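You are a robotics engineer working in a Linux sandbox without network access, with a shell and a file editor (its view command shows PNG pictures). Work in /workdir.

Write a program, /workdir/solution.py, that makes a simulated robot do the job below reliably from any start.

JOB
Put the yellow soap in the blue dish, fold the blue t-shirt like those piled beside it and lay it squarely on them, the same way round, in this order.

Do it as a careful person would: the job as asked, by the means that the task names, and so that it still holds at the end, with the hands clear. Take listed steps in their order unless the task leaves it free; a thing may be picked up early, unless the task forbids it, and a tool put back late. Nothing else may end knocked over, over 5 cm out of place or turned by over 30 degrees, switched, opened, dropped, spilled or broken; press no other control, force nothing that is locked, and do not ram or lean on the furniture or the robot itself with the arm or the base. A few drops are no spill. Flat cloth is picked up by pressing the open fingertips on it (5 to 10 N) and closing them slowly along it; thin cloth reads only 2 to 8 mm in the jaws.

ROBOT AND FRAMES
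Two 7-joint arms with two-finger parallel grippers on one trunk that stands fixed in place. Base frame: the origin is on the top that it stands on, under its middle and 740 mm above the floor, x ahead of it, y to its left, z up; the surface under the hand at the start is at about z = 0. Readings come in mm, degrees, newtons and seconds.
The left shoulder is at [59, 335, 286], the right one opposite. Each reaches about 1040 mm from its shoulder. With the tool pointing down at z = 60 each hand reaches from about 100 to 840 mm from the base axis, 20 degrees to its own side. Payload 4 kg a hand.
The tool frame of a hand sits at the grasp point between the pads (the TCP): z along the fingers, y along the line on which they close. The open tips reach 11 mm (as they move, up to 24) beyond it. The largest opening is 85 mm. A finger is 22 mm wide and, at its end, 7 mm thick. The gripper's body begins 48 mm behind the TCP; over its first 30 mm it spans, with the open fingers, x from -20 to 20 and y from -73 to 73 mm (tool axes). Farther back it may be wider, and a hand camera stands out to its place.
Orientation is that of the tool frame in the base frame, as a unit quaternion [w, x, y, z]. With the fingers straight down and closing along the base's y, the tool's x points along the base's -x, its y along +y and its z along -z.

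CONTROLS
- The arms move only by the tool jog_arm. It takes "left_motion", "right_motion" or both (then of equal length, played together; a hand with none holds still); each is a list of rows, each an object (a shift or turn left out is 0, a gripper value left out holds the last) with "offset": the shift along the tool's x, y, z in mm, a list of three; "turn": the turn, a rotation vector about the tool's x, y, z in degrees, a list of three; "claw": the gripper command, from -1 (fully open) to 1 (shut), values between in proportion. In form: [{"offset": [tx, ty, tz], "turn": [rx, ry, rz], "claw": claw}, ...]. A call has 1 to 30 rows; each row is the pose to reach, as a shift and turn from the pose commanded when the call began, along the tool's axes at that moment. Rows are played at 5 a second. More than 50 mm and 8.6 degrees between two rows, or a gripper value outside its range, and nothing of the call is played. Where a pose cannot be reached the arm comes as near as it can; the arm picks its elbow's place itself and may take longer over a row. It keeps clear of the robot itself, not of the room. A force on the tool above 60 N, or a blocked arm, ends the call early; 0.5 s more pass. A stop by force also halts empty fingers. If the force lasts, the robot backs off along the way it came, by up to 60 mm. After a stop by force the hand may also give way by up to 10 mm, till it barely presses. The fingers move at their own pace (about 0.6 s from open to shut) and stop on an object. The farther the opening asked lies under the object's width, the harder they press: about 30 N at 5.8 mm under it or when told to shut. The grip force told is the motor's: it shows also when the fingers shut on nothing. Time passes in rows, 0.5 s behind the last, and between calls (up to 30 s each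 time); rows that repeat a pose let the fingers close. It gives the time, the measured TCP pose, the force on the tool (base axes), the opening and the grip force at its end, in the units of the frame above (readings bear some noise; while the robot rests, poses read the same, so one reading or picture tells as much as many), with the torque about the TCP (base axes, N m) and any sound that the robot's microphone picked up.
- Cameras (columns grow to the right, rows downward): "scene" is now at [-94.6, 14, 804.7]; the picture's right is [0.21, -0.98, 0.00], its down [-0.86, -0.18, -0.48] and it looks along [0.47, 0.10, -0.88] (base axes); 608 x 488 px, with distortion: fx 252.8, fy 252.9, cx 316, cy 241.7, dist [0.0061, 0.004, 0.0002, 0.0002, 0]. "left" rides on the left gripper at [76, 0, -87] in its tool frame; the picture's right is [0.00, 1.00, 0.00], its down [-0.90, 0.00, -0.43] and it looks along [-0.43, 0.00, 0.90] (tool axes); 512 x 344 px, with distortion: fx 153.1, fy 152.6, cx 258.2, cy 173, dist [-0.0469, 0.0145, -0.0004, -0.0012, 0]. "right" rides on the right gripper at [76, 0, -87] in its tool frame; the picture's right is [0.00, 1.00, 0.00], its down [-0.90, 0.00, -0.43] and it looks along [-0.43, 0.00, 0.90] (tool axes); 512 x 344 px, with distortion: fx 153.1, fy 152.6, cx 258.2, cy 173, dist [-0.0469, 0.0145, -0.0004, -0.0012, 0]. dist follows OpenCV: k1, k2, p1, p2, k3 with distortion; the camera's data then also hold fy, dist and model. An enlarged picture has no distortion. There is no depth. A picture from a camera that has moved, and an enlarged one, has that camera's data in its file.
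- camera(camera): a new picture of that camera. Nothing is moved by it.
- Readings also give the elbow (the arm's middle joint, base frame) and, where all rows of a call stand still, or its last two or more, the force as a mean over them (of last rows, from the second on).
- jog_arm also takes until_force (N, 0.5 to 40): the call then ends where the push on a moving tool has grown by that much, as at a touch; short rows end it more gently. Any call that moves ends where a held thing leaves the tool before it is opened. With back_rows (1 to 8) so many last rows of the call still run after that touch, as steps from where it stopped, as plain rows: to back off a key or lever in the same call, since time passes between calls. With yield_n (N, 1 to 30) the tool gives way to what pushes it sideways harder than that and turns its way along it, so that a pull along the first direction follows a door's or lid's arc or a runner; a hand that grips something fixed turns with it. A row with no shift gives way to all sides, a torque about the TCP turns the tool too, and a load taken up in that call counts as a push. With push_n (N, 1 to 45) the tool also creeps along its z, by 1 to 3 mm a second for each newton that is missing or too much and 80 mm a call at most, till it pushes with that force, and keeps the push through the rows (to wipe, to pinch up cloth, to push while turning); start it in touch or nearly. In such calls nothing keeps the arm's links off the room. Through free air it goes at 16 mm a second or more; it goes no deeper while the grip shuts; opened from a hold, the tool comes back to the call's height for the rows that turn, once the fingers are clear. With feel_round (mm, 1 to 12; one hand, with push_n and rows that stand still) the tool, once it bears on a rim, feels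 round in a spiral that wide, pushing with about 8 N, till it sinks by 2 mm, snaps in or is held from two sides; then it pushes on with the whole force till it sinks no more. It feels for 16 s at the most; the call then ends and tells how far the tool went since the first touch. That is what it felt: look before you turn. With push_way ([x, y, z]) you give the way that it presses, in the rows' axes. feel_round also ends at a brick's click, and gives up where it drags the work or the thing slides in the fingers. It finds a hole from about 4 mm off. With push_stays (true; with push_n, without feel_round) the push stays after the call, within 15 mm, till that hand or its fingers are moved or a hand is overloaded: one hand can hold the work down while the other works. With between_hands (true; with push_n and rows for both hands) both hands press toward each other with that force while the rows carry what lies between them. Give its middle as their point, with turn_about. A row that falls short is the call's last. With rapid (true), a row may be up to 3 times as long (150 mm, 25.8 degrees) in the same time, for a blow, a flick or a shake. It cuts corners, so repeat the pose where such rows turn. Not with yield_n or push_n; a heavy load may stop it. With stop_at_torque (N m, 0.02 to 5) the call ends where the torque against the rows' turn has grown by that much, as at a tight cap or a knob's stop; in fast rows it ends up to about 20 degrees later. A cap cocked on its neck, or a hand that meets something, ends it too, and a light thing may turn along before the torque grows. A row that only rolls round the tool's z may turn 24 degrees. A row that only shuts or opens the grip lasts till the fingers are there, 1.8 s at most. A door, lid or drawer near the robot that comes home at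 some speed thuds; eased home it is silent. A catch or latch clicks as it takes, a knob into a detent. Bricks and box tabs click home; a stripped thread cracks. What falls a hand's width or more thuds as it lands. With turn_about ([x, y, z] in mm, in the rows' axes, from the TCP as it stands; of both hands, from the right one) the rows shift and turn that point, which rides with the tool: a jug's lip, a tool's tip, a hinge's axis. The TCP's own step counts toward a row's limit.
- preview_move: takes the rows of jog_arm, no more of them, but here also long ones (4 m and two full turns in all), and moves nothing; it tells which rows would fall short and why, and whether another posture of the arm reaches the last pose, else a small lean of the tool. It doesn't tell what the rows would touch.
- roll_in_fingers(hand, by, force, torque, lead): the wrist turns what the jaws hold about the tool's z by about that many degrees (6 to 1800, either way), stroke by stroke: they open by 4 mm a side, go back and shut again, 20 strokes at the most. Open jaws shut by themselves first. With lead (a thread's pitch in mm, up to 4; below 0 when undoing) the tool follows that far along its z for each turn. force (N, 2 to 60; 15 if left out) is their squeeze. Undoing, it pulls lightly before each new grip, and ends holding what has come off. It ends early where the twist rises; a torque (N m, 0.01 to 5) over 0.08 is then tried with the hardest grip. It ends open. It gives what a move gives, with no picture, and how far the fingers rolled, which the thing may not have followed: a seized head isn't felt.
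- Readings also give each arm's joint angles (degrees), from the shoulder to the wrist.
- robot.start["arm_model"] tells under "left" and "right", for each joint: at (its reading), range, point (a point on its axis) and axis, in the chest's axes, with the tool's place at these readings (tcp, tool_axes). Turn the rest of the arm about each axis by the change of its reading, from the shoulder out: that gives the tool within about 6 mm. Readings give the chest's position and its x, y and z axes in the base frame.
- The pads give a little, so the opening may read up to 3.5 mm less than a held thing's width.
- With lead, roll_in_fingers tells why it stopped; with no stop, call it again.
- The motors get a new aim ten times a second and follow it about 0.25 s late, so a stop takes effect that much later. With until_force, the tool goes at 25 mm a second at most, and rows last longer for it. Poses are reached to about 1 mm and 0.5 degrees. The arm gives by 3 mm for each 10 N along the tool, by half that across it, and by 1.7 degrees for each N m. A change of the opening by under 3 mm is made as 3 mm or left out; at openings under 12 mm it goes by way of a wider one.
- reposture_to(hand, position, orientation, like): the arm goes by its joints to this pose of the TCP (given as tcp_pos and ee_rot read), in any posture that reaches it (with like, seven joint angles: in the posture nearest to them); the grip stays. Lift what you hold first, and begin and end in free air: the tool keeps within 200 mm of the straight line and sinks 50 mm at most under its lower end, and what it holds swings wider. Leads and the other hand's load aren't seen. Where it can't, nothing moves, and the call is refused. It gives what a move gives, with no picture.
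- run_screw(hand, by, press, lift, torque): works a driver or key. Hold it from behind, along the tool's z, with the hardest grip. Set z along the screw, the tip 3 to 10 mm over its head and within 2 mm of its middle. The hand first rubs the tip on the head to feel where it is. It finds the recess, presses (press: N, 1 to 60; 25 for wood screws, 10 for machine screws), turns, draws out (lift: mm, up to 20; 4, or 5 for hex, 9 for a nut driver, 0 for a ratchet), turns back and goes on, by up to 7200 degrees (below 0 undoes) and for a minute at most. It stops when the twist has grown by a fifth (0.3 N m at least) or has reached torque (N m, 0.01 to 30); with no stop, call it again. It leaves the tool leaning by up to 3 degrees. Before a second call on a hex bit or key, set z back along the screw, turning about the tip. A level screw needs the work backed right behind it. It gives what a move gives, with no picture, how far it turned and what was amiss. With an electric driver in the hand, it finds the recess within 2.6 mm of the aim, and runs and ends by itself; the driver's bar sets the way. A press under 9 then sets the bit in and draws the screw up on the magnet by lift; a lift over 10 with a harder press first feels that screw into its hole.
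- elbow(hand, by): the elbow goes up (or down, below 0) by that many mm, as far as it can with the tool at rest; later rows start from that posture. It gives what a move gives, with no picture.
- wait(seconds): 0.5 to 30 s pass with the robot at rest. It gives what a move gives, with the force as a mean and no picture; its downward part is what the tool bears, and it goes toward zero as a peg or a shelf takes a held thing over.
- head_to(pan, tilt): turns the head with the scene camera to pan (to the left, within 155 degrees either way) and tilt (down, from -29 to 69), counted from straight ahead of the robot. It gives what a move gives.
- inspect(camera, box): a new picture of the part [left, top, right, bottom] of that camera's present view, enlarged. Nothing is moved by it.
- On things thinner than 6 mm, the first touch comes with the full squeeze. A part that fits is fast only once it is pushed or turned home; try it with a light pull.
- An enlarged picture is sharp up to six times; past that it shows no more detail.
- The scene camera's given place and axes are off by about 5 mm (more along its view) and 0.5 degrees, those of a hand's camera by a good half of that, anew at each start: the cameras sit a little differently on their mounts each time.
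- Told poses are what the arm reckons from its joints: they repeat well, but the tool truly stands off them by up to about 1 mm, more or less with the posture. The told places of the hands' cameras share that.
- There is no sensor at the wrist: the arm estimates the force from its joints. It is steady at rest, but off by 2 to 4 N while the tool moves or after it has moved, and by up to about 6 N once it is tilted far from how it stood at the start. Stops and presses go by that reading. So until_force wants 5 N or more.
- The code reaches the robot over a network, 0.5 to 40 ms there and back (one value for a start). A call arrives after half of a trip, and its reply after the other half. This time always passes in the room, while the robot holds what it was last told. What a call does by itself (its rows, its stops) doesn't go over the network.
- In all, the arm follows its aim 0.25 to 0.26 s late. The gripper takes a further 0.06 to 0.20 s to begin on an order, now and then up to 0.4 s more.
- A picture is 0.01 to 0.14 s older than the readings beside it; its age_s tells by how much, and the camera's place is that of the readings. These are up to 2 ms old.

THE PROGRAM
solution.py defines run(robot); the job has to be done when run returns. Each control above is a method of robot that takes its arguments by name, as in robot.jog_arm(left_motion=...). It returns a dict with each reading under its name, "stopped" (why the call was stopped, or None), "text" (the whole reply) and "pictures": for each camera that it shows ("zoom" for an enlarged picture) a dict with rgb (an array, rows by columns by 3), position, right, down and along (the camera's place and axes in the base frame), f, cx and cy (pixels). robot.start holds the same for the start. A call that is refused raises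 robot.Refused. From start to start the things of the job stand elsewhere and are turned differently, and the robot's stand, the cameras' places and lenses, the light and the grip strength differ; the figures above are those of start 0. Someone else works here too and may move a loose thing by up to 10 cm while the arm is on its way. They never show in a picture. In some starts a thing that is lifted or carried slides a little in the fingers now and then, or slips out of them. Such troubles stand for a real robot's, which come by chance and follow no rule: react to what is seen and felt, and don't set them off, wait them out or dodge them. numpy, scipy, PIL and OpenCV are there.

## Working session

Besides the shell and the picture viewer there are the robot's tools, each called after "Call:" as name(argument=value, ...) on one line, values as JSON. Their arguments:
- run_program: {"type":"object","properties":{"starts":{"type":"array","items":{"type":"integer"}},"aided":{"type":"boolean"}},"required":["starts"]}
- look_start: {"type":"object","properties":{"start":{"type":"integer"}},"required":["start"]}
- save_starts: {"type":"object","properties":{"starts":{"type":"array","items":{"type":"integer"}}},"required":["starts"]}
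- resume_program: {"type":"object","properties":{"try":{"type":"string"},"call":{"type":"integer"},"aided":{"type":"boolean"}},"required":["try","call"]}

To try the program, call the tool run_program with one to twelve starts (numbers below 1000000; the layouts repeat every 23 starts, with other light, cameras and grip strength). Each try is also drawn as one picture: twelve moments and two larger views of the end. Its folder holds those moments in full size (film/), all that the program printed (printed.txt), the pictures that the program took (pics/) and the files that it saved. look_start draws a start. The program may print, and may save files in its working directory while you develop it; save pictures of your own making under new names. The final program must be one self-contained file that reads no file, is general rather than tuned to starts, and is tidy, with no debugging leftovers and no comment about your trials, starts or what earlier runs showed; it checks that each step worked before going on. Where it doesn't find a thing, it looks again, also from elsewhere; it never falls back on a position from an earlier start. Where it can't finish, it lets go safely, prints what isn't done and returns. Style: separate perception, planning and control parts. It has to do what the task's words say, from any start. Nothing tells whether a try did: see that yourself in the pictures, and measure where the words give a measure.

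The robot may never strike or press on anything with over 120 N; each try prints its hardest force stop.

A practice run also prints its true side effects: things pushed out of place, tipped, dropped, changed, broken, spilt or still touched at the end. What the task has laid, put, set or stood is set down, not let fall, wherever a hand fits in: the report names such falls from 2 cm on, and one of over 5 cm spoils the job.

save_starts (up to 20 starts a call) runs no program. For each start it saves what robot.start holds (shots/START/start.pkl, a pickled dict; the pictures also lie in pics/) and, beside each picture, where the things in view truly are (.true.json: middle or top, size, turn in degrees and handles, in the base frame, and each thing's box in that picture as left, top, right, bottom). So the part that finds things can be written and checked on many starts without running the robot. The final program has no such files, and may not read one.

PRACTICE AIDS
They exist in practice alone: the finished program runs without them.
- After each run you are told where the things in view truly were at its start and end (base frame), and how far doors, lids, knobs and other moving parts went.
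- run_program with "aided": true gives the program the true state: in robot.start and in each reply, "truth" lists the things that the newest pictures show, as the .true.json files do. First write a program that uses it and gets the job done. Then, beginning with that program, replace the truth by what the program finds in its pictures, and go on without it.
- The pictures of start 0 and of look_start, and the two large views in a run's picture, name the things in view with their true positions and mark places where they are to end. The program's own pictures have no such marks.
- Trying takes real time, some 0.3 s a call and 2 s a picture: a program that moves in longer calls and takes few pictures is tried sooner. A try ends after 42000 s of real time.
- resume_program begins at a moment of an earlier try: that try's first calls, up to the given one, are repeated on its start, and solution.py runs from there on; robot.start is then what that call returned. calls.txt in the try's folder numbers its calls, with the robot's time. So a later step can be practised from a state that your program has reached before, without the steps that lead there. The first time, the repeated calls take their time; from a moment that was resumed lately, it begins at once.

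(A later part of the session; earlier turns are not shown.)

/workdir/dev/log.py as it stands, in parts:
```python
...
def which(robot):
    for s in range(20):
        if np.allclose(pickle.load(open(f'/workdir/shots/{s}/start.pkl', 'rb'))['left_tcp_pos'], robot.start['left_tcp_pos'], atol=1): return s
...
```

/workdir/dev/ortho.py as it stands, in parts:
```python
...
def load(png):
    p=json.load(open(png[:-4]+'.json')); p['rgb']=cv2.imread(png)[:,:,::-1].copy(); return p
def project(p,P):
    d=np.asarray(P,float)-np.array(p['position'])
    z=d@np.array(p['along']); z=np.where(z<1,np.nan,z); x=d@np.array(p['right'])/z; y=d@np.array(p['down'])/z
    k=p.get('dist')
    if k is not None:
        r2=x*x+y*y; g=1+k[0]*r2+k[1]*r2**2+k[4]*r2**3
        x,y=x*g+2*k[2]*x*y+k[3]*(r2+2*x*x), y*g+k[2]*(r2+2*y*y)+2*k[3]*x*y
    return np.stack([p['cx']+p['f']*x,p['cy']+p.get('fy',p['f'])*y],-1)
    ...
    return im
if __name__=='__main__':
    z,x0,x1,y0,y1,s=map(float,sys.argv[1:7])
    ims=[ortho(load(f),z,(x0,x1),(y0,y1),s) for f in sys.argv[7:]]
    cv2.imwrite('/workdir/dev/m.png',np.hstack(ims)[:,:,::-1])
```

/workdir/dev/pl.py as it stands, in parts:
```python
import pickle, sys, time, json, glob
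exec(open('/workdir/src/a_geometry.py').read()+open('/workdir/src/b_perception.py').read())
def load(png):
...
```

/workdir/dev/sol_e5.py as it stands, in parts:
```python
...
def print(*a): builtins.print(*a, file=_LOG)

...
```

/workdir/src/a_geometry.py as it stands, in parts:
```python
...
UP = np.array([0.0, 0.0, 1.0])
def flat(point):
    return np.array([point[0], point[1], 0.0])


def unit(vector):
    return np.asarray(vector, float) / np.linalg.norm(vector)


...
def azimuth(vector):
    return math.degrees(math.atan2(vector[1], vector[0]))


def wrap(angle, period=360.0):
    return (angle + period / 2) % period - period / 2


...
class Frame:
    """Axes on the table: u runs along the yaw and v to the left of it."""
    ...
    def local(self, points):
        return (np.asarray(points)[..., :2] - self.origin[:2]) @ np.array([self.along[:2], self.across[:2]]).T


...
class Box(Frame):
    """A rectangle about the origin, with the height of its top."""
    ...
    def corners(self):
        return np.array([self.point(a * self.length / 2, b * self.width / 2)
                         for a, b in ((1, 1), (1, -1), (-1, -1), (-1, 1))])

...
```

Call:
run_program(starts=[0,1,2,3,4,5,6,7,8,9,10,11], aided=true)

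```text
start 0: the program ran to its end; ended at 298 s after 109 calls; force stops 0; side effects: none; picture: runs/012_start0/film.png
truly, at the start (base frame, mm): yellow soap middle [492.0, 411.0, 15.0], turned 65.0 degrees; stain soap dish top [495.0, 570.0, 4.0], turned 90.0 degrees; blue t-shirt middle [301.0, 69.0, 2.0], its own corners (two of the hem, then the upper outer ends) [[547.0, 269.0, 2.0], [573.0, -94.0, 3.0], [193.0, -213.0, 3.0], [155.0, 334.0, 3.0]], the middle of its top edge [78.0, 54.0, 2.0], 100% lying open; blue dish middle [495.0, 570.0, 11.0], turned 90.0 degrees; folded red t-shirt middle [199.0, 526.0, 31.0], turned 95.0 degrees; folded white t-shirt middle [197.0, 531.0, 10.0], turned 92.0 degrees
truly, at the end (base frame, mm): yellow soap middle [494.0, 571.0, 19.0], turned 180.0 degrees; stain soap dish top [495.0, 570.0, 4.0], turned 90.0 degrees; blue t-shirt middle [200.0, 529.0, 53.0], its own corners (two of the hem, then the upper outer ends) [[112.0, 458.0, 47.0], [132.0, 624.0, 48.0], [148.0, 496.0, 59.0], [121.0, 561.0, 45.0]], the middle of its top edge [69.0, 516.0, 22.0], 30% lying open; blue dish middle [495.0, 570.0, 11.0], turned 90.0 degrees; folded red t-shirt middle [199.0, 526.0, 31.0], turned 95.0 degrees; folded white t-shirt middle [197.0, 531.0, 10.0], turned 92.0 degrees

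start 1: the program ran to its end; ended at 193 s after 72 calls; force stops 0; side effects: none; picture: runs/012_start1/film.png
truly, at the start (base frame, mm): yellow soap middle [456.0, 457.0, 15.0], turned 105.0 degrees; stain soap dish top [495.0, 570.0, 4.0], turned 90.0 degrees; blue t-shirt middle [301.0, 69.0, 2.0], its own corners (two of the hem, then the upper outer ends) [[547.0, 269.0, 2.0], [573.0, -94.0, 3.0], [193.0, -213.0, 3.0], [155.0, 334.0, 3.0]], the middle of its top edge [78.0, 54.0, 2.0], 100% lying open; blue dish middle [495.0, 570.0, 11.0], turned 90.0 degrees; folded red t-shirt middle [231.0, 545.0, 31.0], turned 98.0 degrees; folded white t-shirt middle [228.0, 548.0, 10.0], turned 96.0 degrees
truly, at the end (base frame, mm): yellow soap middle [495.0, 572.0, 19.0], turned -180.0 degrees; stain soap dish top [495.0, 570.0, 4.0], turned 90.0 degrees; blue t-shirt middle [243.0, 20.0, 10.0], its own corners (two of the hem, then the upper outer ends) [[134.0, 68.0, 6.0], [138.0, -38.0, 6.0], [207.0, 60.0, 9.0], [208.0, -34.0, 9.0]], the middle of its top edge [113.0, 12.0, 2.0], 30% lying open; folded red t-shirt middle [231.0, 545.0, 31.0], turned 98.0 degrees; blue dish middle [495.0, 570.0, 11.0], turned 90.0 degrees; folded white t-shirt middle [228.0, 548.0, 10.0], turned 96.0 degrees

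start 2: the program ran to its end; ended at 271 s after 105 calls; force stops 0; side effects: none; picture: runs/012_start2/film.png
truly, at the start (base frame, mm): yellow soap middle [479.0, 376.0, 15.0], turned 100.0 degrees; stain soap dish top [495.0, 570.0, 4.0], turned 90.0 degrees; blue t-shirt middle [301.0, 69.0, 2.0], its own corners (two of the hem, then the upper outer ends) [[547.0, 269.0, 2.0], [573.0, -94.0, 3.0], [193.0, -213.0, 3.0], [155.0, 334.0, 3.0]], the middle of its top edge [78.0, 54.0, 2.0], 100% lying open; blue dish middle [495.0, 570.0, 11.0], turned 90.0 degrees; folded red t-shirt middle [266.0, 541.0, 31.0], turned 76.0 degrees; folded white t-shirt middle [270.0, 552.0, 10.0], turned 73.0 degrees
truly, at the end (base frame, mm): yellow soap middle [495.0, 567.0, 19.0], turned 180.0 degrees; stain soap dish top [495.0, 570.0, 4.0], turned 90.0 degrees; blue t-shirt middle [269.0, 544.0, 56.0], its own corners (two of the hem, then the upper outer ends) [[215.0, 547.0, 43.0], [221.0, 605.0, 46.0], [196.0, 494.0, 63.0], [239.0, 624.0, 63.0]], the middle of its top edge [135.0, 572.0, 18.0], 28% lying open; folded red t-shirt middle [266.0, 541.0, 31.0], turned 76.0 degrees; folded white t-shirt middle [270.0, 552.0, 10.0], turned 73.0 degrees; blue dish middle [495.0, 570.0, 11.0], turned 90.0 degrees

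start 3: the program ran to its end; ended at 284 s after 107 calls; force stops 0; side effects: none; picture: runs/012_start3/film.png
truly, at the start (base frame, mm): yellow soap middle [528.0, 432.0, 15.0], turned 123.0 degrees; stain soap dish top [495.0, 570.0, 4.0], turned 90.0 degrees; blue t-shirt middle [301.0, 69.0, 2.0], its own corners (two of the hem, then the upper outer ends) [[547.0, 269.0, 2.0], [573.0, -94.0, 3.0], [193.0, -213.0, 3.0], [155.0, 334.0, 3.0]], the middle of its top edge [78.0, 54.0, 2.0], 100% lying open; blue dish middle [495.0, 570.0, 11.0], turned 90.0 degrees; folded red t-shirt middle [265.0, 534.0, 31.0], turned 68.0 degrees; folded white t-shirt middle [269.0, 538.0, 10.0], turned 66.0 degrees
truly, at the end (base frame, mm): yellow soap middle [492.0, 571.0, 19.0], turned -180.0 degrees; stain soap dish top [495.0, 570.0, 4.0], turned 90.0 degrees; blue t-shirt middle [266.0, 530.0, 54.0], its own corners (two of the hem, then the upper outer ends) [[167.0, 492.0, 49.0], [241.0, 615.0, 45.0], [196.0, 531.0, 49.0], [226.0, 592.0, 43.0]], the middle of its top edge [139.0, 569.0, 18.0], 31% lying open; folded red t-shirt middle [265.0, 534.0, 31.0], turned 68.0 degrees; folded white t-shirt middle [269.0, 538.0, 10.0], turned 66.0 degrees; blue dish middle [495.0, 570.0, 11.0], turned 90.0 degrees

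start 4: the program ran to its end; ended at 276 s after 105 calls; force stops 0; side effects: none; picture: runs/012_start4/film.png
truly, at the start (base frame, mm): yellow soap middle [401.0, 341.0, 15.0], turned 95.0 degrees; stain soap dish top [495.0, 570.0, 4.0], turned 90.0 degrees; blue t-shirt middle [301.0, 69.0, 2.0], its own corners (two of the hem, then the upper outer ends) [[547.0, 270.0, 2.0], [573.0, -94.0, 3.0], [194.0, -213.0, 3.0], [155.0, 334.0, 3.0]], the middle of its top edge [78.0, 54.0, 2.0], 100% lying open; blue dish middle [495.0, 570.0, 11.0], turned 90.0 degrees; folded red t-shirt middle [231.0, 537.0, 31.0], turned 82.0 degrees; folded white t-shirt middle [234.0, 552.0, 10.0], turned 79.0 degrees
truly, at the end (base frame, mm): yellow soap middle [499.0, 567.0, 19.0], turned -180.0 degrees; stain soap dish top [495.0, 570.0, 4.0], turned 90.0 degrees; blue t-shirt middle [233.0, 538.0, 52.0], its own corners (two of the hem, then the upper outer ends) [[148.0, 428.0, 19.0], [198.0, 648.0, 49.0], [153.0, 556.0, 59.0], [146.0, 550.0, 45.0]], the middle of its top edge [101.0, 554.0, 17.0], 35% lying open; folded red t-shirt middle [231.0, 537.0, 31.0], turned 82.0 degrees; blue dish middle [495.0, 570.0, 11.0], turned 90.0 degrees; folded white t-shirt middle [234.0, 552.0, 10.0], turned 79.0 degrees

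start 5: the program ran to its end; ended at 291 s after 109 calls; force stops 0; side effects: none; picture: runs/012_start5/film.png
truly, at the start (base frame, mm): yellow soap middle [496.0, 413.0, 15.0], turned 75.0 degrees; stain soap dish top [495.0, 570.0, 4.0], turned 90.0 degrees; blue t-shirt middle [301.0, 69.0, 2.0], its own corners (two of the hem, then the upper outer ends) [[547.0, 270.0, 2.0], [573.0, -94.0, 3.0], [194.0, -213.0, 3.0], [155.0, 334.0, 3.0]], the middle of its top edge [78.0, 54.0, 2.0], 100% lying open; folded red t-shirt middle [248.0, 542.0, 31.0], turned 122.0 degrees; blue dish middle [495.0, 570.0, 11.0], turned 90.0 degrees; folded white t-shirt middle [246.0, 550.0, 10.0], turned 119.0 degrees
truly, at the end (base frame, mm): yellow soap middle [496.0, 569.0, 19.0], turned 180.0 degrees; stain soap dish top [495.0, 570.0, 4.0], turned 90.0 degrees; blue t-shirt middle [219.0, 548.0, 58.0], its own corners (two of the hem, then the upper outer ends) [[244.0, 412.0, 55.0], [157.0, 593.0, 43.0], [171.0, 524.0, 42.0], [155.0, 530.0, 69.0]], the middle of its top edge [179.0, 499.0, 43.0], 29% lying open; folded red t-shirt middle [248.0, 542.0, 31.0], turned 122.0 degrees; blue dish middle [495.0, 570.0, 11.0], turned 90.0 degrees; folded white t-shirt middle [246.0, 550.0, 10.0], turned 119.0 degrees

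start 6: the program ran to its end; ended at 164 s after 80 calls; force stops 0; side effects: none; picture: runs/012_start6/film.png
truly, at the start (base frame, mm): yellow soap middle [500.0, 337.0, 15.0], turned 95.0 degrees; stain soap dish top [495.0, 570.0, 4.0], turned 90.0 degrees; blue t-shirt middle [301.0, 69.0, 2.0], its own corners (two of the hem, then the upper outer ends) [[547.0, 270.0, 2.0], [573.0, -94.0, 3.0], [194.0, -213.0, 3.0], [155.0, 334.0, 3.0]], the middle of its top edge [78.0, 54.0, 2.0], 100% lying open; blue dish middle [495.0, 570.0, 11.0], turned 90.0 degrees; folded red t-shirt middle [268.0, 514.0, 31.0], turned 75.0 degrees; folded white t-shirt middle [272.0, 524.0, 10.0], turned 72.0 degrees
truly, at the end (base frame, mm): yellow soap middle [497.0, 511.0, 29.0], turned -179.0 degrees; stain soap dish top [494.0, 593.0, 4.0], turned 91.0 degrees; blue t-shirt middle [301.0, 69.0, 2.0], its own corners (two of the hem, then the upper outer ends) [[547.0, 270.0, 2.0], [573.0, -94.0, 3.0], [194.0, -213.0, 3.0], [155.0, 334.0, 3.0]], the middle of its top edge [78.0, 54.0, 2.0], 100% lying open; folded red t-shirt middle [268.0, 514.0, 31.0], turned 75.0 degrees; folded white t-shirt middle [272.0, 524.0, 10.0], turned 72.0 degrees; blue dish middle [494.0, 593.0, 11.0], turned 91.0 degrees

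start 7: the program ran to its end; ended at 284 s after 109 calls; force stops 0; side effects: none; picture: runs/012_start7/film.png
truly, at the start (base frame, mm): yellow soap middle [417.0, 294.0, 15.0], turned 83.0 degrees; stain soap dish top [495.0, 470.0, 4.0], turned 90.0 degrees; blue t-shirt middle [301.0, -31.0, 2.0], its own corners (two of the hem, then the upper outer ends) [[547.0, 169.0, 2.0], [573.0, -194.0, 3.0], [193.0, -313.0, 3.0], [155.0, 234.0, 3.0]], the middle of its top edge [78.0, -46.0, 2.0], 100% lying open; blue dish middle [495.0, 470.0, 11.0], turned 90.0 degrees; folded red t-shirt middle [263.0, 469.0, 31.0], turned 83.0 degrees; folded white t-shirt middle [266.0, 483.0, 10.0], turned 81.0 degrees
truly, at the end (base frame, mm): yellow soap middle [496.0, 469.0, 19.0], turned -180.0 degrees; stain soap dish top [495.0, 470.0, 4.0], turned 90.0 degrees; blue t-shirt middle [264.0, 471.0, 51.0], its own corners (two of the hem, then the upper outer ends) [[193.0, 362.0, 8.0], [212.0, 574.0, 57.0], [179.0, 479.0, 42.0], [188.0, 474.0, 50.0]], the middle of its top edge [135.0, 497.0, 20.0], 34% lying open; folded red t-shirt middle [263.0, 469.0, 31.0], turned 83.0 degrees; blue dish middle [495.0, 470.0, 11.0], turned 90.0 degrees; folded white t-shirt middle [266.0, 483.0, 10.0], turned 81.0 degrees

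start 8: the program ran to its end; ended at 273 s after 103 calls; force stops 0; side effects: none; picture: runs/012_start8/film.png
truly, at the start (base frame, mm): yellow soap middle [451.0, 337.0, 15.0], turned 118.0 degrees; stain soap dish top [495.0, 570.0, 4.0], turned 90.0 degrees; blue t-shirt middle [301.0, 69.0, 2.0], its own corners (two of the hem, then the upper outer ends) [[547.0, 269.0, 2.0], [573.0, -94.0, 3.0], [193.0, -213.0, 3.0], [155.0, 334.0, 3.0]], the middle of its top edge [78.0, 54.0, 2.0], 100% lying open; folded red t-shirt middle [261.0, 531.0, 31.0], turned 104.0 degrees; blue dish middle [495.0, 570.0, 11.0], turned 90.0 degrees; folded white t-shirt middle [259.0, 533.0, 10.0], turned 101.0 degrees
truly, at the end (base frame, mm): yellow soap middle [497.0, 569.0, 19.0], turned -180.0 degrees; stain soap dish top [495.0, 570.0, 4.0], turned 90.0 degrees; blue t-shirt middle [274.0, 528.0, 54.0], its own corners (two of the hem, then the upper outer ends) [[226.0, 436.0, 56.0], [198.0, 572.0, 46.0], [201.0, 486.0, 49.0], [221.0, 537.0, 53.0]], the middle of its top edge [143.0, 473.0, 30.0], 31% lying open; folded red t-shirt middle [261.0, 531.0, 31.0], turned 104.0 degrees; folded white t-shirt middle [259.0, 533.0, 10.0], turned 101.0 degrees; blue dish middle [495.0, 570.0, 11.0], turned 90.0 degrees

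start 9: the program ran to its end; ended at 279 s after 106 calls; force stops 0; side effects: none; picture: runs/012_start9/film.png
truly, at the start (base frame, mm): yellow soap middle [403.0, 355.0, 15.0], turned 93.0 degrees; stain soap dish top [495.0, 570.0, 4.0], turned 90.0 degrees; blue t-shirt middle [301.0, 69.0, 2.0], its own corners (two of the hem, then the upper outer ends) [[547.0, 270.0, 2.0], [573.0, -94.0, 3.0], [194.0, -213.0, 3.0], [155.0, 334.0, 3.0]], the middle of its top edge [78.0, 54.0, 2.0], 100% lying open; blue dish middle [495.0, 570.0, 11.0], turned 90.0 degrees; folded red t-shirt middle [249.0, 512.0, 31.0], turned 86.0 degrees; folded white t-shirt middle [251.0, 524.0, 10.0], turned 84.0 degrees
truly, at the end (base frame, mm): yellow soap middle [496.0, 571.0, 19.0], turned -180.0 degrees; stain soap dish top [495.0, 570.0, 4.0], turned 90.0 degrees; blue t-shirt middle [261.0, 512.0, 54.0], its own corners (two of the hem, then the upper outer ends) [[168.0, 459.0, 47.0], [187.0, 569.0, 45.0], [204.0, 454.0, 61.0], [218.0, 566.0, 58.0]], the middle of its top edge [124.0, 553.0, 36.0], 29% lying open; folded red t-shirt middle [249.0, 512.0, 31.0], turned 86.0 degrees; folded white t-shirt middle [251.0, 524.0, 10.0], turned 84.0 degrees; blue dish middle [495.0, 570.0, 11.0], turned 90.0 degrees

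start 10: the program ran to its end; ended at 288 s after 107 calls; force stops 0; side effects: none; picture: runs/012_start10/film.png
truly, at the start (base frame, mm): yellow soap middle [436.0, 415.0, 15.0], turned 83.0 degrees; stain soap dish top [495.0, 570.0, 4.0], turned 90.0 degrees; blue t-shirt middle [301.0, 69.0, 2.0], its own corners (two of the hem, then the upper outer ends) [[547.0, 270.0, 2.0], [573.0, -94.0, 3.0], [194.0, -213.0, 3.0], [155.0, 334.0, 3.0]], the middle of its top edge [78.0, 54.0, 2.0], 100% lying open; blue dish middle [495.0, 570.0, 11.0], turned 90.0 degrees; folded red t-shirt middle [210.0, 531.0, 31.0], turned 91.0 degrees; folded white t-shirt middle [212.0, 539.0, 10.0], turned 88.0 degrees
truly, at the end (base frame, mm): yellow soap middle [500.0, 567.0, 19.0], turned -179.0 degrees; stain soap dish top [495.0, 570.0, 4.0], turned 90.0 degrees; blue t-shirt middle [213.0, 536.0, 54.0], its own corners (two of the hem, then the upper outer ends) [[126.0, 441.0, 51.0], [149.0, 610.0, 48.0], [158.0, 511.0, 56.0], [148.0, 554.0, 43.0]], the middle of its top edge [80.0, 542.0, 22.0], 32% lying open; blue dish middle [495.0, 570.0, 11.0], turned 90.0 degrees; folded red t-shirt middle [210.0, 531.0, 31.0], turned 91.0 degrees; folded white t-shirt middle [212.0, 539.0, 10.0], turned 88.0 degrees

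start 11: the program ran to its end; ended at 300 s after 111 calls; force stops 0; side effects: none; picture: runs/012_start11/film.png
truly, at the start (base frame, mm): yellow soap middle [480.0, 402.0, 15.0], turned 113.0 degrees; stain soap dish top [495.0, 570.0, 4.0], turned 90.0 degrees; blue t-shirt middle [301.0, 69.0, 2.0], its own corners (two of the hem, then the upper outer ends) [[547.0, 269.0, 2.0], [573.0, -94.0, 3.0], [193.0, -213.0, 3.0], [155.0, 334.0, 3.0]], the middle of its top edge [78.0, 54.0, 2.0], 100% lying open; folded red t-shirt middle [252.0, 528.0, 31.0], turned 95.0 degrees; folded white t-shirt middle [250.0, 533.0, 10.0], turned 92.0 degrees; blue dish middle [495.0, 570.0, 11.0], turned 90.0 degrees
truly, at the end (base frame, mm): yellow soap middle [497.0, 569.0, 19.0], turned 180.0 degrees; stain soap dish top [495.0, 570.0, 4.0], turned 90.0 degrees; blue t-shirt middle [261.0, 524.0, 54.0], its own corners (two of the hem, then the upper outer ends) [[177.0, 449.0, 50.0], [167.0, 593.0, 46.0], [185.0, 477.0, 58.0], [215.0, 557.0, 56.0]], the middle of its top edge [130.0, 498.0, 34.0], 30% lying open; folded red t-shirt middle [252.0, 528.0, 31.0], turned 95.0 degrees; folded white t-shirt middle [250.0, 533.0, 10.0], turned 92.0 degrees; blue dish middle [495.0, 570.0, 11.0], turned 90.0 degrees
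```

```bash
cd /workdir; ls runs/012_start0; for s in 1 6; do echo == $s; tail -30 runs/012_start$s/log.txt | cut -c1-230; done
cat > dev/cl.py <<'E'
"""cl.py RUN cols scale which(1-based, or -1 last) starts... : top views of the cloth sightings"""
import sys, pickle, glob, os
sys.path.insert(0,'/workdir/dev')
exec(open('/workdir/src/a_geometry.py').read()+open('/workdir/src/b_perception.py').read())
from ortho import project
def crop(p,c,yaw,z,r,s):
    F=Frame(flat(c),yaw); U,W=np.meshgrid(np.arange(r,-r,-1/s),np.arange(r,-r,-1/s),indexing='ij')
    uv=np.nan_to_num(project(p,F.origin+U[...,None]*F.along+W[...,None]*F.across+z*UP),nan=-9).astype(np.float32)
    im=cv2.remap(p['rgb'],uv[...,0],uv[...,1],cv2.INTER_CUBIC)
    return im,lambda P:tuple(int(round((r-a)*s)) for a in F.local(P)[::-1])
if __name__=='__main__':
    run,cols,size,r=sys.argv[1],int(sys.argv[2]),int(sys.argv[3]),float(sys.argv[4]); ims=[]
    for s in sys.argv[6:]:
        fs=sorted(glob.glob(f'/workdir/runs/{run}_start{s}/cloth*.pkl'),key=lambda f:int(f.split('cloth')[-1][:-4]))
        for k in map(int,sys.argv[5].split(',')):
            if not fs or k>len(fs): continue
            D=pickle.load(open(fs[k-1 if k>0 else k],'rb')); pi=D['truth']['folded red t-shirt']; c=D['box'][0]; yaw=0
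            on=np.linalg.norm(c[:2]-pi['centre'][:2])<120
            if on: c,yaw=pi['centre'],pi['yaw']-90
            im,px=crop(D['picture'],c,yaw,D['height'],r,size/2/r); im=cv2.resize(im,(size,size))
            g=im.astype(np.float32); m=np.percentile(g[size//3:2*size//3,size//3:2*size//3,1],70); im=np.clip(255*(g/m*0.8)**1.6,0,255).astype(np.uint8)
            if on:
                for q in Box(flat(c),yaw,244,215).corners(): cv2.drawMarker(im,px(q),(0,255,0),cv2.MARKER_CROSS,9)
            t=D['truth']['blue t-shirt']
            cv2.putText(im,f"{s}:{k} z{t.get('top_z','')}",(2,12),0,.45,(255,255,0)); ims.append(im)
    while len(ims)%cols: ims.append(ims[0]*0)
    cv2.imwrite('/workdir/dev/m.png',np.vstack([np.hstack(ims[i:i+cols]) for i in range(0,len(ims),cols)])[:,:,::-1])
E
python3 dev/cl.py 012 6 300 175 4,5,6 0 2 3 4 5 7 8 9 10 11
```

```text
calls.txt
cloth1.pkl
cloth2.pkl
cloth3.pkl
cloth4.pkl
cloth5.pkl
cloth6.pkl
film
film.png
log.txt
pics
printed.txt
solution.py
v_lay0.png
v_lay1.png
v_lay2.png
v_lay3.png
== 1
64 jog t=165.6 real=1585 L[550, 111, 28] F[-1, -1, 0] w=52.4 g=0.1 R[557, -45, 30] F[0, 1, 2] w=52.0 g=0.1 
65 jog t=169.1 real=1818 L[528, 110, 28] F[2, -1, 5] w=7.6 g=18.0 R[534, -45, 28] F[2, -1, 6] w=4.4 g=8.0 push_n 
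66 jog t=173.9 real=2065 L[175, 98, 46] F[1, -1, 0] w=7.6 g=17.0 R[182, -61, 48] F[1, 0, 3] w=4.4 g=7.3 
67 jog t=176.0 real=2183 L[143, 96, 133] F[0, -2, -1] w=40.4 g=0.1 R[149, -61, 134] F[0, 1, 1] w=40.4 g=0.1 
68 jog t=182.6 real=2206 L[391, 430, 235] F[-2, 0, -1] w=85.2 g=0.1 
69 rep t=186.4 real=2215 L[392, 430, 233] F[-1, -1, -1] w=85.2 g=0.0 
70 jog t=190.5 real=2227 R[198, 22, 304] F[-1, 0, 2] w=85.2 g=0.0 
71 rep t=193.0 real=2235 R[198, 21, 306] F[0, 0, 0] w=85.2 g=0.1 
SEEN blue t-shirt [232, 22] [0, 264, 230] truth {'centre': [243, 20, 10], 'corners': [[112, 108, 3], [129, -93, 4], [362, -81, 12], [345, 133, 8]], 'top_z': 40, 'own_corners': [[134, 68, 6], [138, -38, 6], [207, 60, 9], [208, -34,
Traceback (most recent call last):
  File "solution.py", line 1141, in run
    try: _run(Spy(robot))
         ~~~~^^^^^^^^^^^^
  File "solution.py", line 1082, in run
    job.fold_and_pile()
    ~~~~~~~~~~~~~~~~~^^
  File "solution.py", line 1076, in fold_and_pile
    self.lay_on_pile(self.turn_packet(self.fold_hem(self.fold_sides())))
                     ~~~~~~~~~~~~~~~~^^^^^^^^^^^^^^^^^^^^^^^^^^^^^^^^^^
  File "solution.py", line 1061, in turn_packet
    self.rig.slide_cloth({hand: plan_turn(packet, goal, -SIDE[hand] * 180 - packet.yaw)})
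    ~~~~~~~~~~~~~~~~~~~~^^^^^^^^^^^^^^^^^^^^^^^^^^^^^^^^^^^^^^^^^^^^^^^^^^^^^^^^^^^^^^^^^
  File "solution.py", line 892, in slide_cloth
    paths = self.reach_cloth(paths)
  File "solution.py", line 856, in reach_cloth
    flipped = self.approach({hand: path.outline() for hand, path in paths.items()})
  File "solution.py", line 827, in approach
    raise Failure('the arms cannot reach there')
<run_path>.Failure: the arms cannot reach there

== 6
61 jog t=111.4 real=355 R[308, -453, 413] F[1, 2, 0] w=85.2 g=0.1 
62 rep t=117.2 real=372 R[308, -454, 413] F[1, 1, 1] w=85.2 g=0.1 
64 jog t=119.3 real=380 R[392, -432, 234] F[0, 0, 1] w=85.2 g=0.0 
65 rep t=121.7 real=386 R[392, -431, 233] F[0, 0, 1] w=85.2 g=0.2 
66 jog t=125.2 real=397 L[168, 607, 413] F[2, 0, -1] w=85.2 g=0.0 
67 rep t=131.7 real=416 L[168, 606, 413] F[-1, 0, -1] w=85.2 g=0.0 
69 jog t=135.2 real=428 L[463, 491, 140] F[0, 0, -1] w=85.2 g=0.1 
70 rep t=142.6 real=451 L[462, 490, 139] F[-1, 0, -1] w=85.2 g=0.0 
72 jog t=145.6 real=462 L[396, 239, 413] F[0, 0, -1] w=85.2 g=0.0 
73 rep t=147.0 real=466 L[395, 240, 413] F[0, 0, -1] w=85.2 g=0.0 
75 jog t=149.8 real=475 L[391, 430, 233] F[1, 0, 0] w=85.2 g=0.0 
76 jog t=152.5 real=483 R[395, -240, 413] F[1, 0, 0] w=85.2 g=0.0 
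78 jog t=157.5 real=498 R[166, -606, 412] F[1, 2, 0] w=85.2 g=0.1 
79 rep t=163.7 real=515 R[167, -607, 413] F[-1, 0, 0] w=85.2 g=0.0 
Traceback (most recent call last):
  File "solution.py", line 1141, in run
    try: _run(Spy(robot))
         ~~~~^^^^^^^^^^^^
  File "solution.py", line 1081, in run
    job.put_soap_in_dish()
    ~~~~~~~~~~~~~~~~~~~~^^
  File "solution.py", line 979, in put_soap_in_dish
    soap = self.locate('soap', find_soap, SOAP_TOP, 200, soap_spot).box
           ~~~~~~~~~~~^^^^^^^^^^^^^^^^^^^^^^^^^^^^^^^^^^^^^^^^^^^^^
  File "solution.py", line 1108, in locate
    s = _locate(self, name, *a, **k); b = s.box
  File "solution.py", line 947, in locate
    raise Failure(f'the {name} was not found')
<run_path>.Failure: the soap was not found
```

View /workdir/dev/m.png

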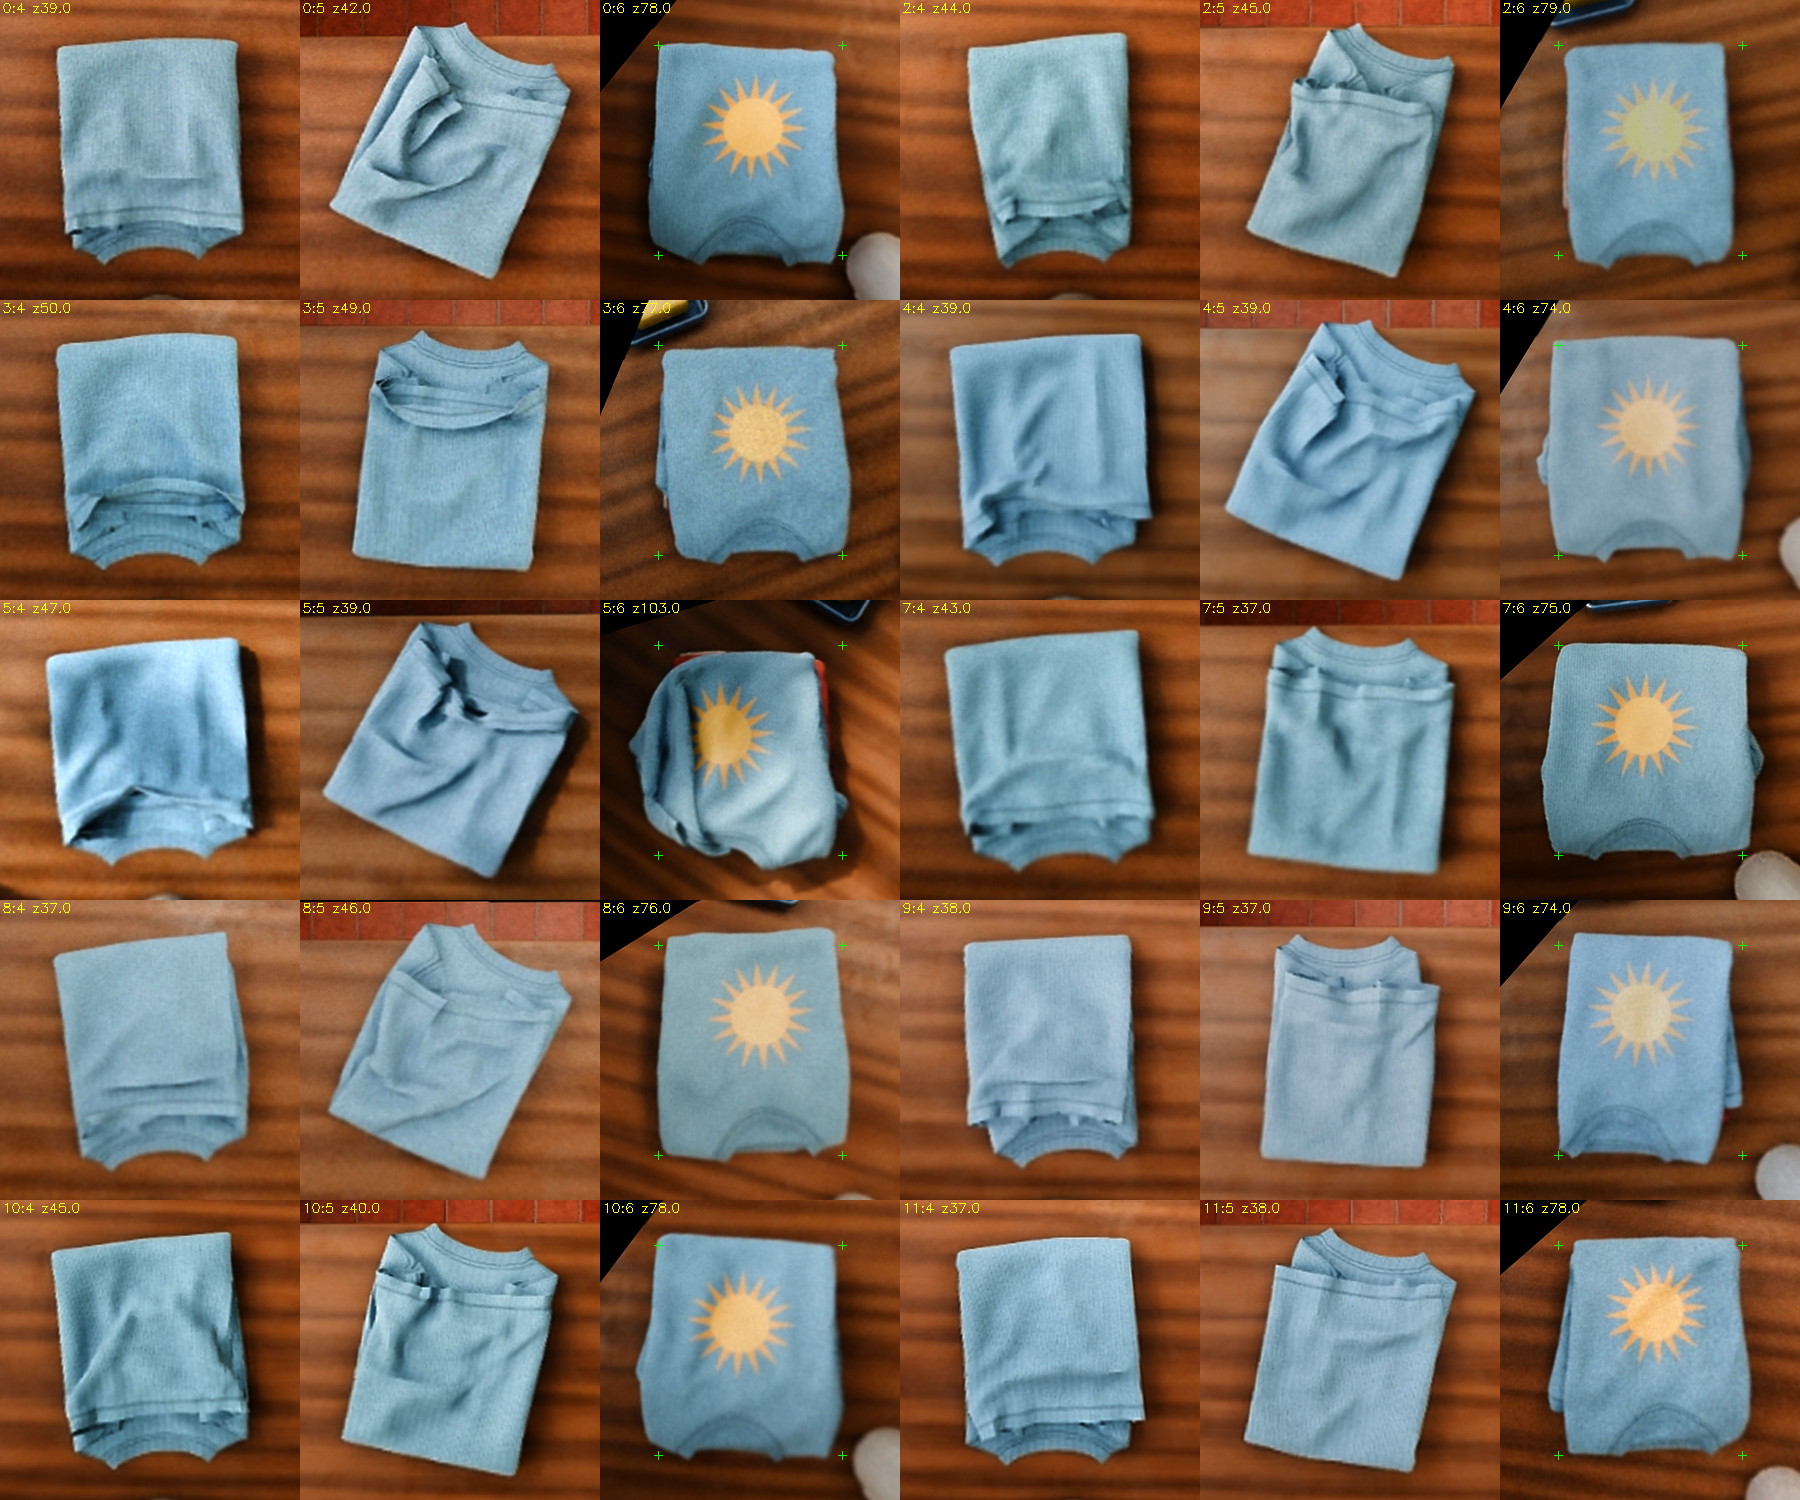

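```bash
cd /workdir
cat > dev/res.py <<'E'
import sys, pickle, glob
exec(open('/workdir/src/a_geometry.py').read()+open('/workdir/src/b_perception.py').read())
r=lambda x: np.round(x).astype(int).tolist()
for s in sys.argv[2:]:
    fs=sorted(glob.glob(f'/workdir/runs/{sys.argv[1]}_start{s}/cloth*.pkl'),key=lambda f:int(f.split('cloth')[-1][:-4]))
    if not fs: continue
    D=pickle.load(open(fs[-1],'rb')); pi=D['truth']['folded red t-shirt']; t=D['truth']['blue t-shirt']; F=Frame(flat(pi['centre']),pi['yaw']-90)
    c=np.array(t['corners']); L=F.local(c); e=[c[1]-c[0],c[2]-c[1]]; k=int(abs(unit(e[1])@F.along)>abs(unit(e[0])@F.along))
    print(s,'size',r(np.linalg.norm(e[k][:2])),r(np.linalg.norm(e[1-k][:2])),'yaw',r(wrap(azimuth(e[k])-F.yaw,180)),'over near/far/right/left',r([-L[:,0].min()-122,L[:,0].max()-122,-L[:,1].min()-107.5,L[:,1].max()-107.5]),'top',t['top_z'],
      'hem',[r([*F.local(np.array(q)),q[2]]) for q in t['own_corners'][:2]],'neck',[r([*F.local(np.array(v)),v[2]]) for k,v in t.items() if 'top_edge' in k or 'middle' in k or 'neck' in k])
print(t)
E
python3 dev/res.py 012 0 2 3 4 5 7 8 9 10 11; grep -n "" runs/012_start6/log.txt | sed -n 14,45p | cut -c1-200; ls runs/012_start6/pics | grep png | tr '\n' ' '
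```

```text
0 size 249 216 yaw 3 over near/far/right/left [11, -5, -7, 7] top 78.0 hem [[-93, -60, 47], [-58, 103, 48]] neck [[-130, 1, 22]]
2 size 256 174 yaw 2 over near/far/right/left [16, -4, -21, -13] top 79.0 hem [[-51, -7, 43], [-59, 51, 46]] neck [[-135, -2, 18]]
3 size 239 194 yaw 6 over near/far/right/left [11, -9, 10, -7] top 77.0 hem [[-75, -76, 49], [-53, 66, 45]] neck [[-130, -15, 18]]
4 size 255 205 yaw 1 over near/far/right/left [16, -3, -5, 4] top 74.0 hem [[-67, -119, 19], [-48, 105, 49]] neck [[-131, -1, 17]]
5 size 236 214 yaw 4 over near/far/right/left [7, -16, -18, 52] top 103.0 hem [[-72, -108, 55], [-50, 91, 43]] neck [[-81, 0, 43]]
7 size 235 207 yaw 4 over near/far/right/left [5, -4, 14, 9] top 75.0 hem [[-56, -115, 8], [-63, 98, 57]] neck [[-130, 12, 20]]
8 size 249 216 yaw 6 over near/far/right/left [5, 11, 12, -12] top 76.0 hem [[-57, -84, 56], [-51, 55, 46]] neck [[-129, -28, 30]]
9 size 257 179 yaw -5 over near/far/right/left [13, 11, -16, -1] top 74.0 hem [[-77, -59, 47], [-66, 53, 45]] neck [[-128, 32, 36]]
10 size 243 215 yaw 0 over near/far/right/left [8, -2, -9, 9] top 78.0 hem [[-86, -89, 51], [-60, 80, 48]] neck [[-130, 13, 22]]
11 size 233 209 yaw 4 over near/far/right/left [2, 3, 6, -12] top 78.0 hem [[-82, -72, 50], [-79, 72, 46]] neck [[-124, -19, 34]]
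{'name': 'blue t-shirt', 'centre': [261.0, 524.0, 54.0], 'corners': [[120.0, 612.0, 45.0], [155.0, 406.0, 37.0], [385.0, 441.0, 61.0], [366.0, 626.0, 57.0]], 'top_z': 78.0, 'own_corners': [[177.0, 449.0, 50.0], [167.0, 593.0, 46.0], [185.0, 477.0, 58.0], [215.0, 557.0, 56.0]], 'lies_open': 0.3, 'neck': [130.0, 498.0, 34.0]}
14:14 jog t=38.5 real=124 L[316, 502, 120] F[0, -2, -1] w=0.0 g=26.5 
15:15 jog t=41.0 real=131 L[447, 542, 140] F[0, -2, -1] w=85.2 g=0.0 
16:16 rep t=43.8 real=138 L[446, 542, 141] F[0, -2, -2] w=85.2 g=0.1 
17:SEEN dish [496, 570] [90, 124, 92] truth {'centre': [495, 570, 11], 'size': [120, 90, 22], 'yaw': 90, 'tilt': 0, 'foot_top_z': [0, 22]}
18:18 jog t=46.4 real=146 L[446, 338, 140] F[1, -1, 0] w=85.2 g=0.0 
19:SEEN soap [502, 337] [5, 77, 47] truth {'centre': [500, 337, 15], 'size': [45, 75, 30], 'yaw': 95, 'tilt': 0, 'foot_top_z': [0, 30]}
20:20 jog t=47.7 real=151 L[443, 330, 123] F[0, 0, -1] w=85.2 g=0.1 
21:21 jog t=48.6 real=154 L[440, 332, 88] F[0, 0, 0] w=85.2 g=0.0 
22:23 jog t=49.8 real=159 L[503, 336, 66] F[0, -1, 0] w=70.4 g=0.0 
23:24 jog t=51.9 real=165 L[502, 337, 34] F[0, -1, 0] w=70.4 g=0.0 until_force 
24:25 jog t=53.7 real=170 L[502, 337, 34] F[0, -1, 0] w=45.2 g=32.5 
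25:26 jog t=55.0 real=175 L[501, 364, 67] F[0, -1, 0] w=2.8 g=2.6 stopped in row 5 (left hand): the held thing left the tool; the commanded pose is now the measured one
26:27 jog t=56.3 real=179 L[501, 364, 67] F[0, -1, 0] w=54.8 g=0.0 
27:28 jog t=57.2 real=181 L[501, 363, 120] F[0, 1, -1] w=54.8 g=0.0 
28:29 jog t=59.9 real=189 L[446, 543, 141] F[1, -1, -2] w=84.8 g=0.1 
29:SEEN dish [496, 570] [90, 124, 94] truth {'centre': [495, 570, 11], 'size': [120, 90, 22], 'yaw': 90, 'tilt': 0, 'foot_top_z': [0, 22]}
30:31 jog t=62.5 real=196 L[444, 336, 138] F[0, 1, -2] w=84.8 g=0.1 
31:SEEN soap [503, 333] [8, 77, 46] truth {'centre': [501, 333, 15], 'size': [45, 75, 30], 'yaw': 98, 'tilt': 0, 'foot_top_z': [0, 30]}
32:33 jog t=64.1 real=202 L[444, 325, 123] F[1, 0, 0] w=84.8 g=0.1 
33:34 jog t=65.0 real=204 L[442, 325, 88] F[0, -1, -1] w=84.8 g=0.1 
34:36 jog t=66.1 real=209 L[504, 333, 66] F[-1, -1, 0] w=70.8 g=0.1 
35:37 jog t=68.2 real=214 L[503, 333, 34] F[-2, 0, 0] w=70.8 g=0.0 until_force 
36:38 jog t=70.0 real=220 L[503, 333, 34] F[-2, 0, 1] w=44.8 g=32.7 
37:39 jog t=73.3 real=233 L[498, 490, 69] F[0, -1, 0] w=44.8 g=32.8 
38:41 jog t=74.8 real=241 L[496, 571, 51] F[-1, -2, -1] w=6.8 g=2.2 stopped in row 5 (left hand): the held thing left the tool; the commanded pose is now the measured one
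39:42 jog t=76.1 real=245 L[496, 571, 51] F[-1, -2, -1] w=54.8 g=0.1 
40:43 jog t=77.0 real=248 L[496, 571, 121] F[-1, -1, -1] w=54.8 g=0.1 
41:44 jog t=80.3 real=257 L[445, 542, 141] F[1, 0, 0] w=85.2 g=0.1 
42:SEEN dish [496, 593] [90, 122, 94] truth {'centre': [494, 593, 11], 'size': [120, 90, 22], 'yaw': 91, 'tilt': 0, 'foot_top_z': [0, 22]}
43:46 jog t=82.9 real=266 L[444, 333, 139] F[0, -1, -2] w=85.2 g=0.1 
44:48 jog t=84.3 real=272 L[446, 338, 139] F[0, -2, -1] w=85.2 g=0.0 
45:50 jog t=87.1 real=280 L[308, 453, 414] F[0, -1, -1] w=85.2 g=0.1 
000_left.png 000_right.png 000_scene.png 009_left.png 012_left.png 023_left.png 025_left.png 028_left.png 038_left.png 041_left.png 044_left.png 051_left.png 057_left.png 059_left.png 061_left.png 065_left.png 069_left.png 076_right.png 080_right.png 086_left.png 091_left.png 094_left.png 098_right.png 102_right.png 
```

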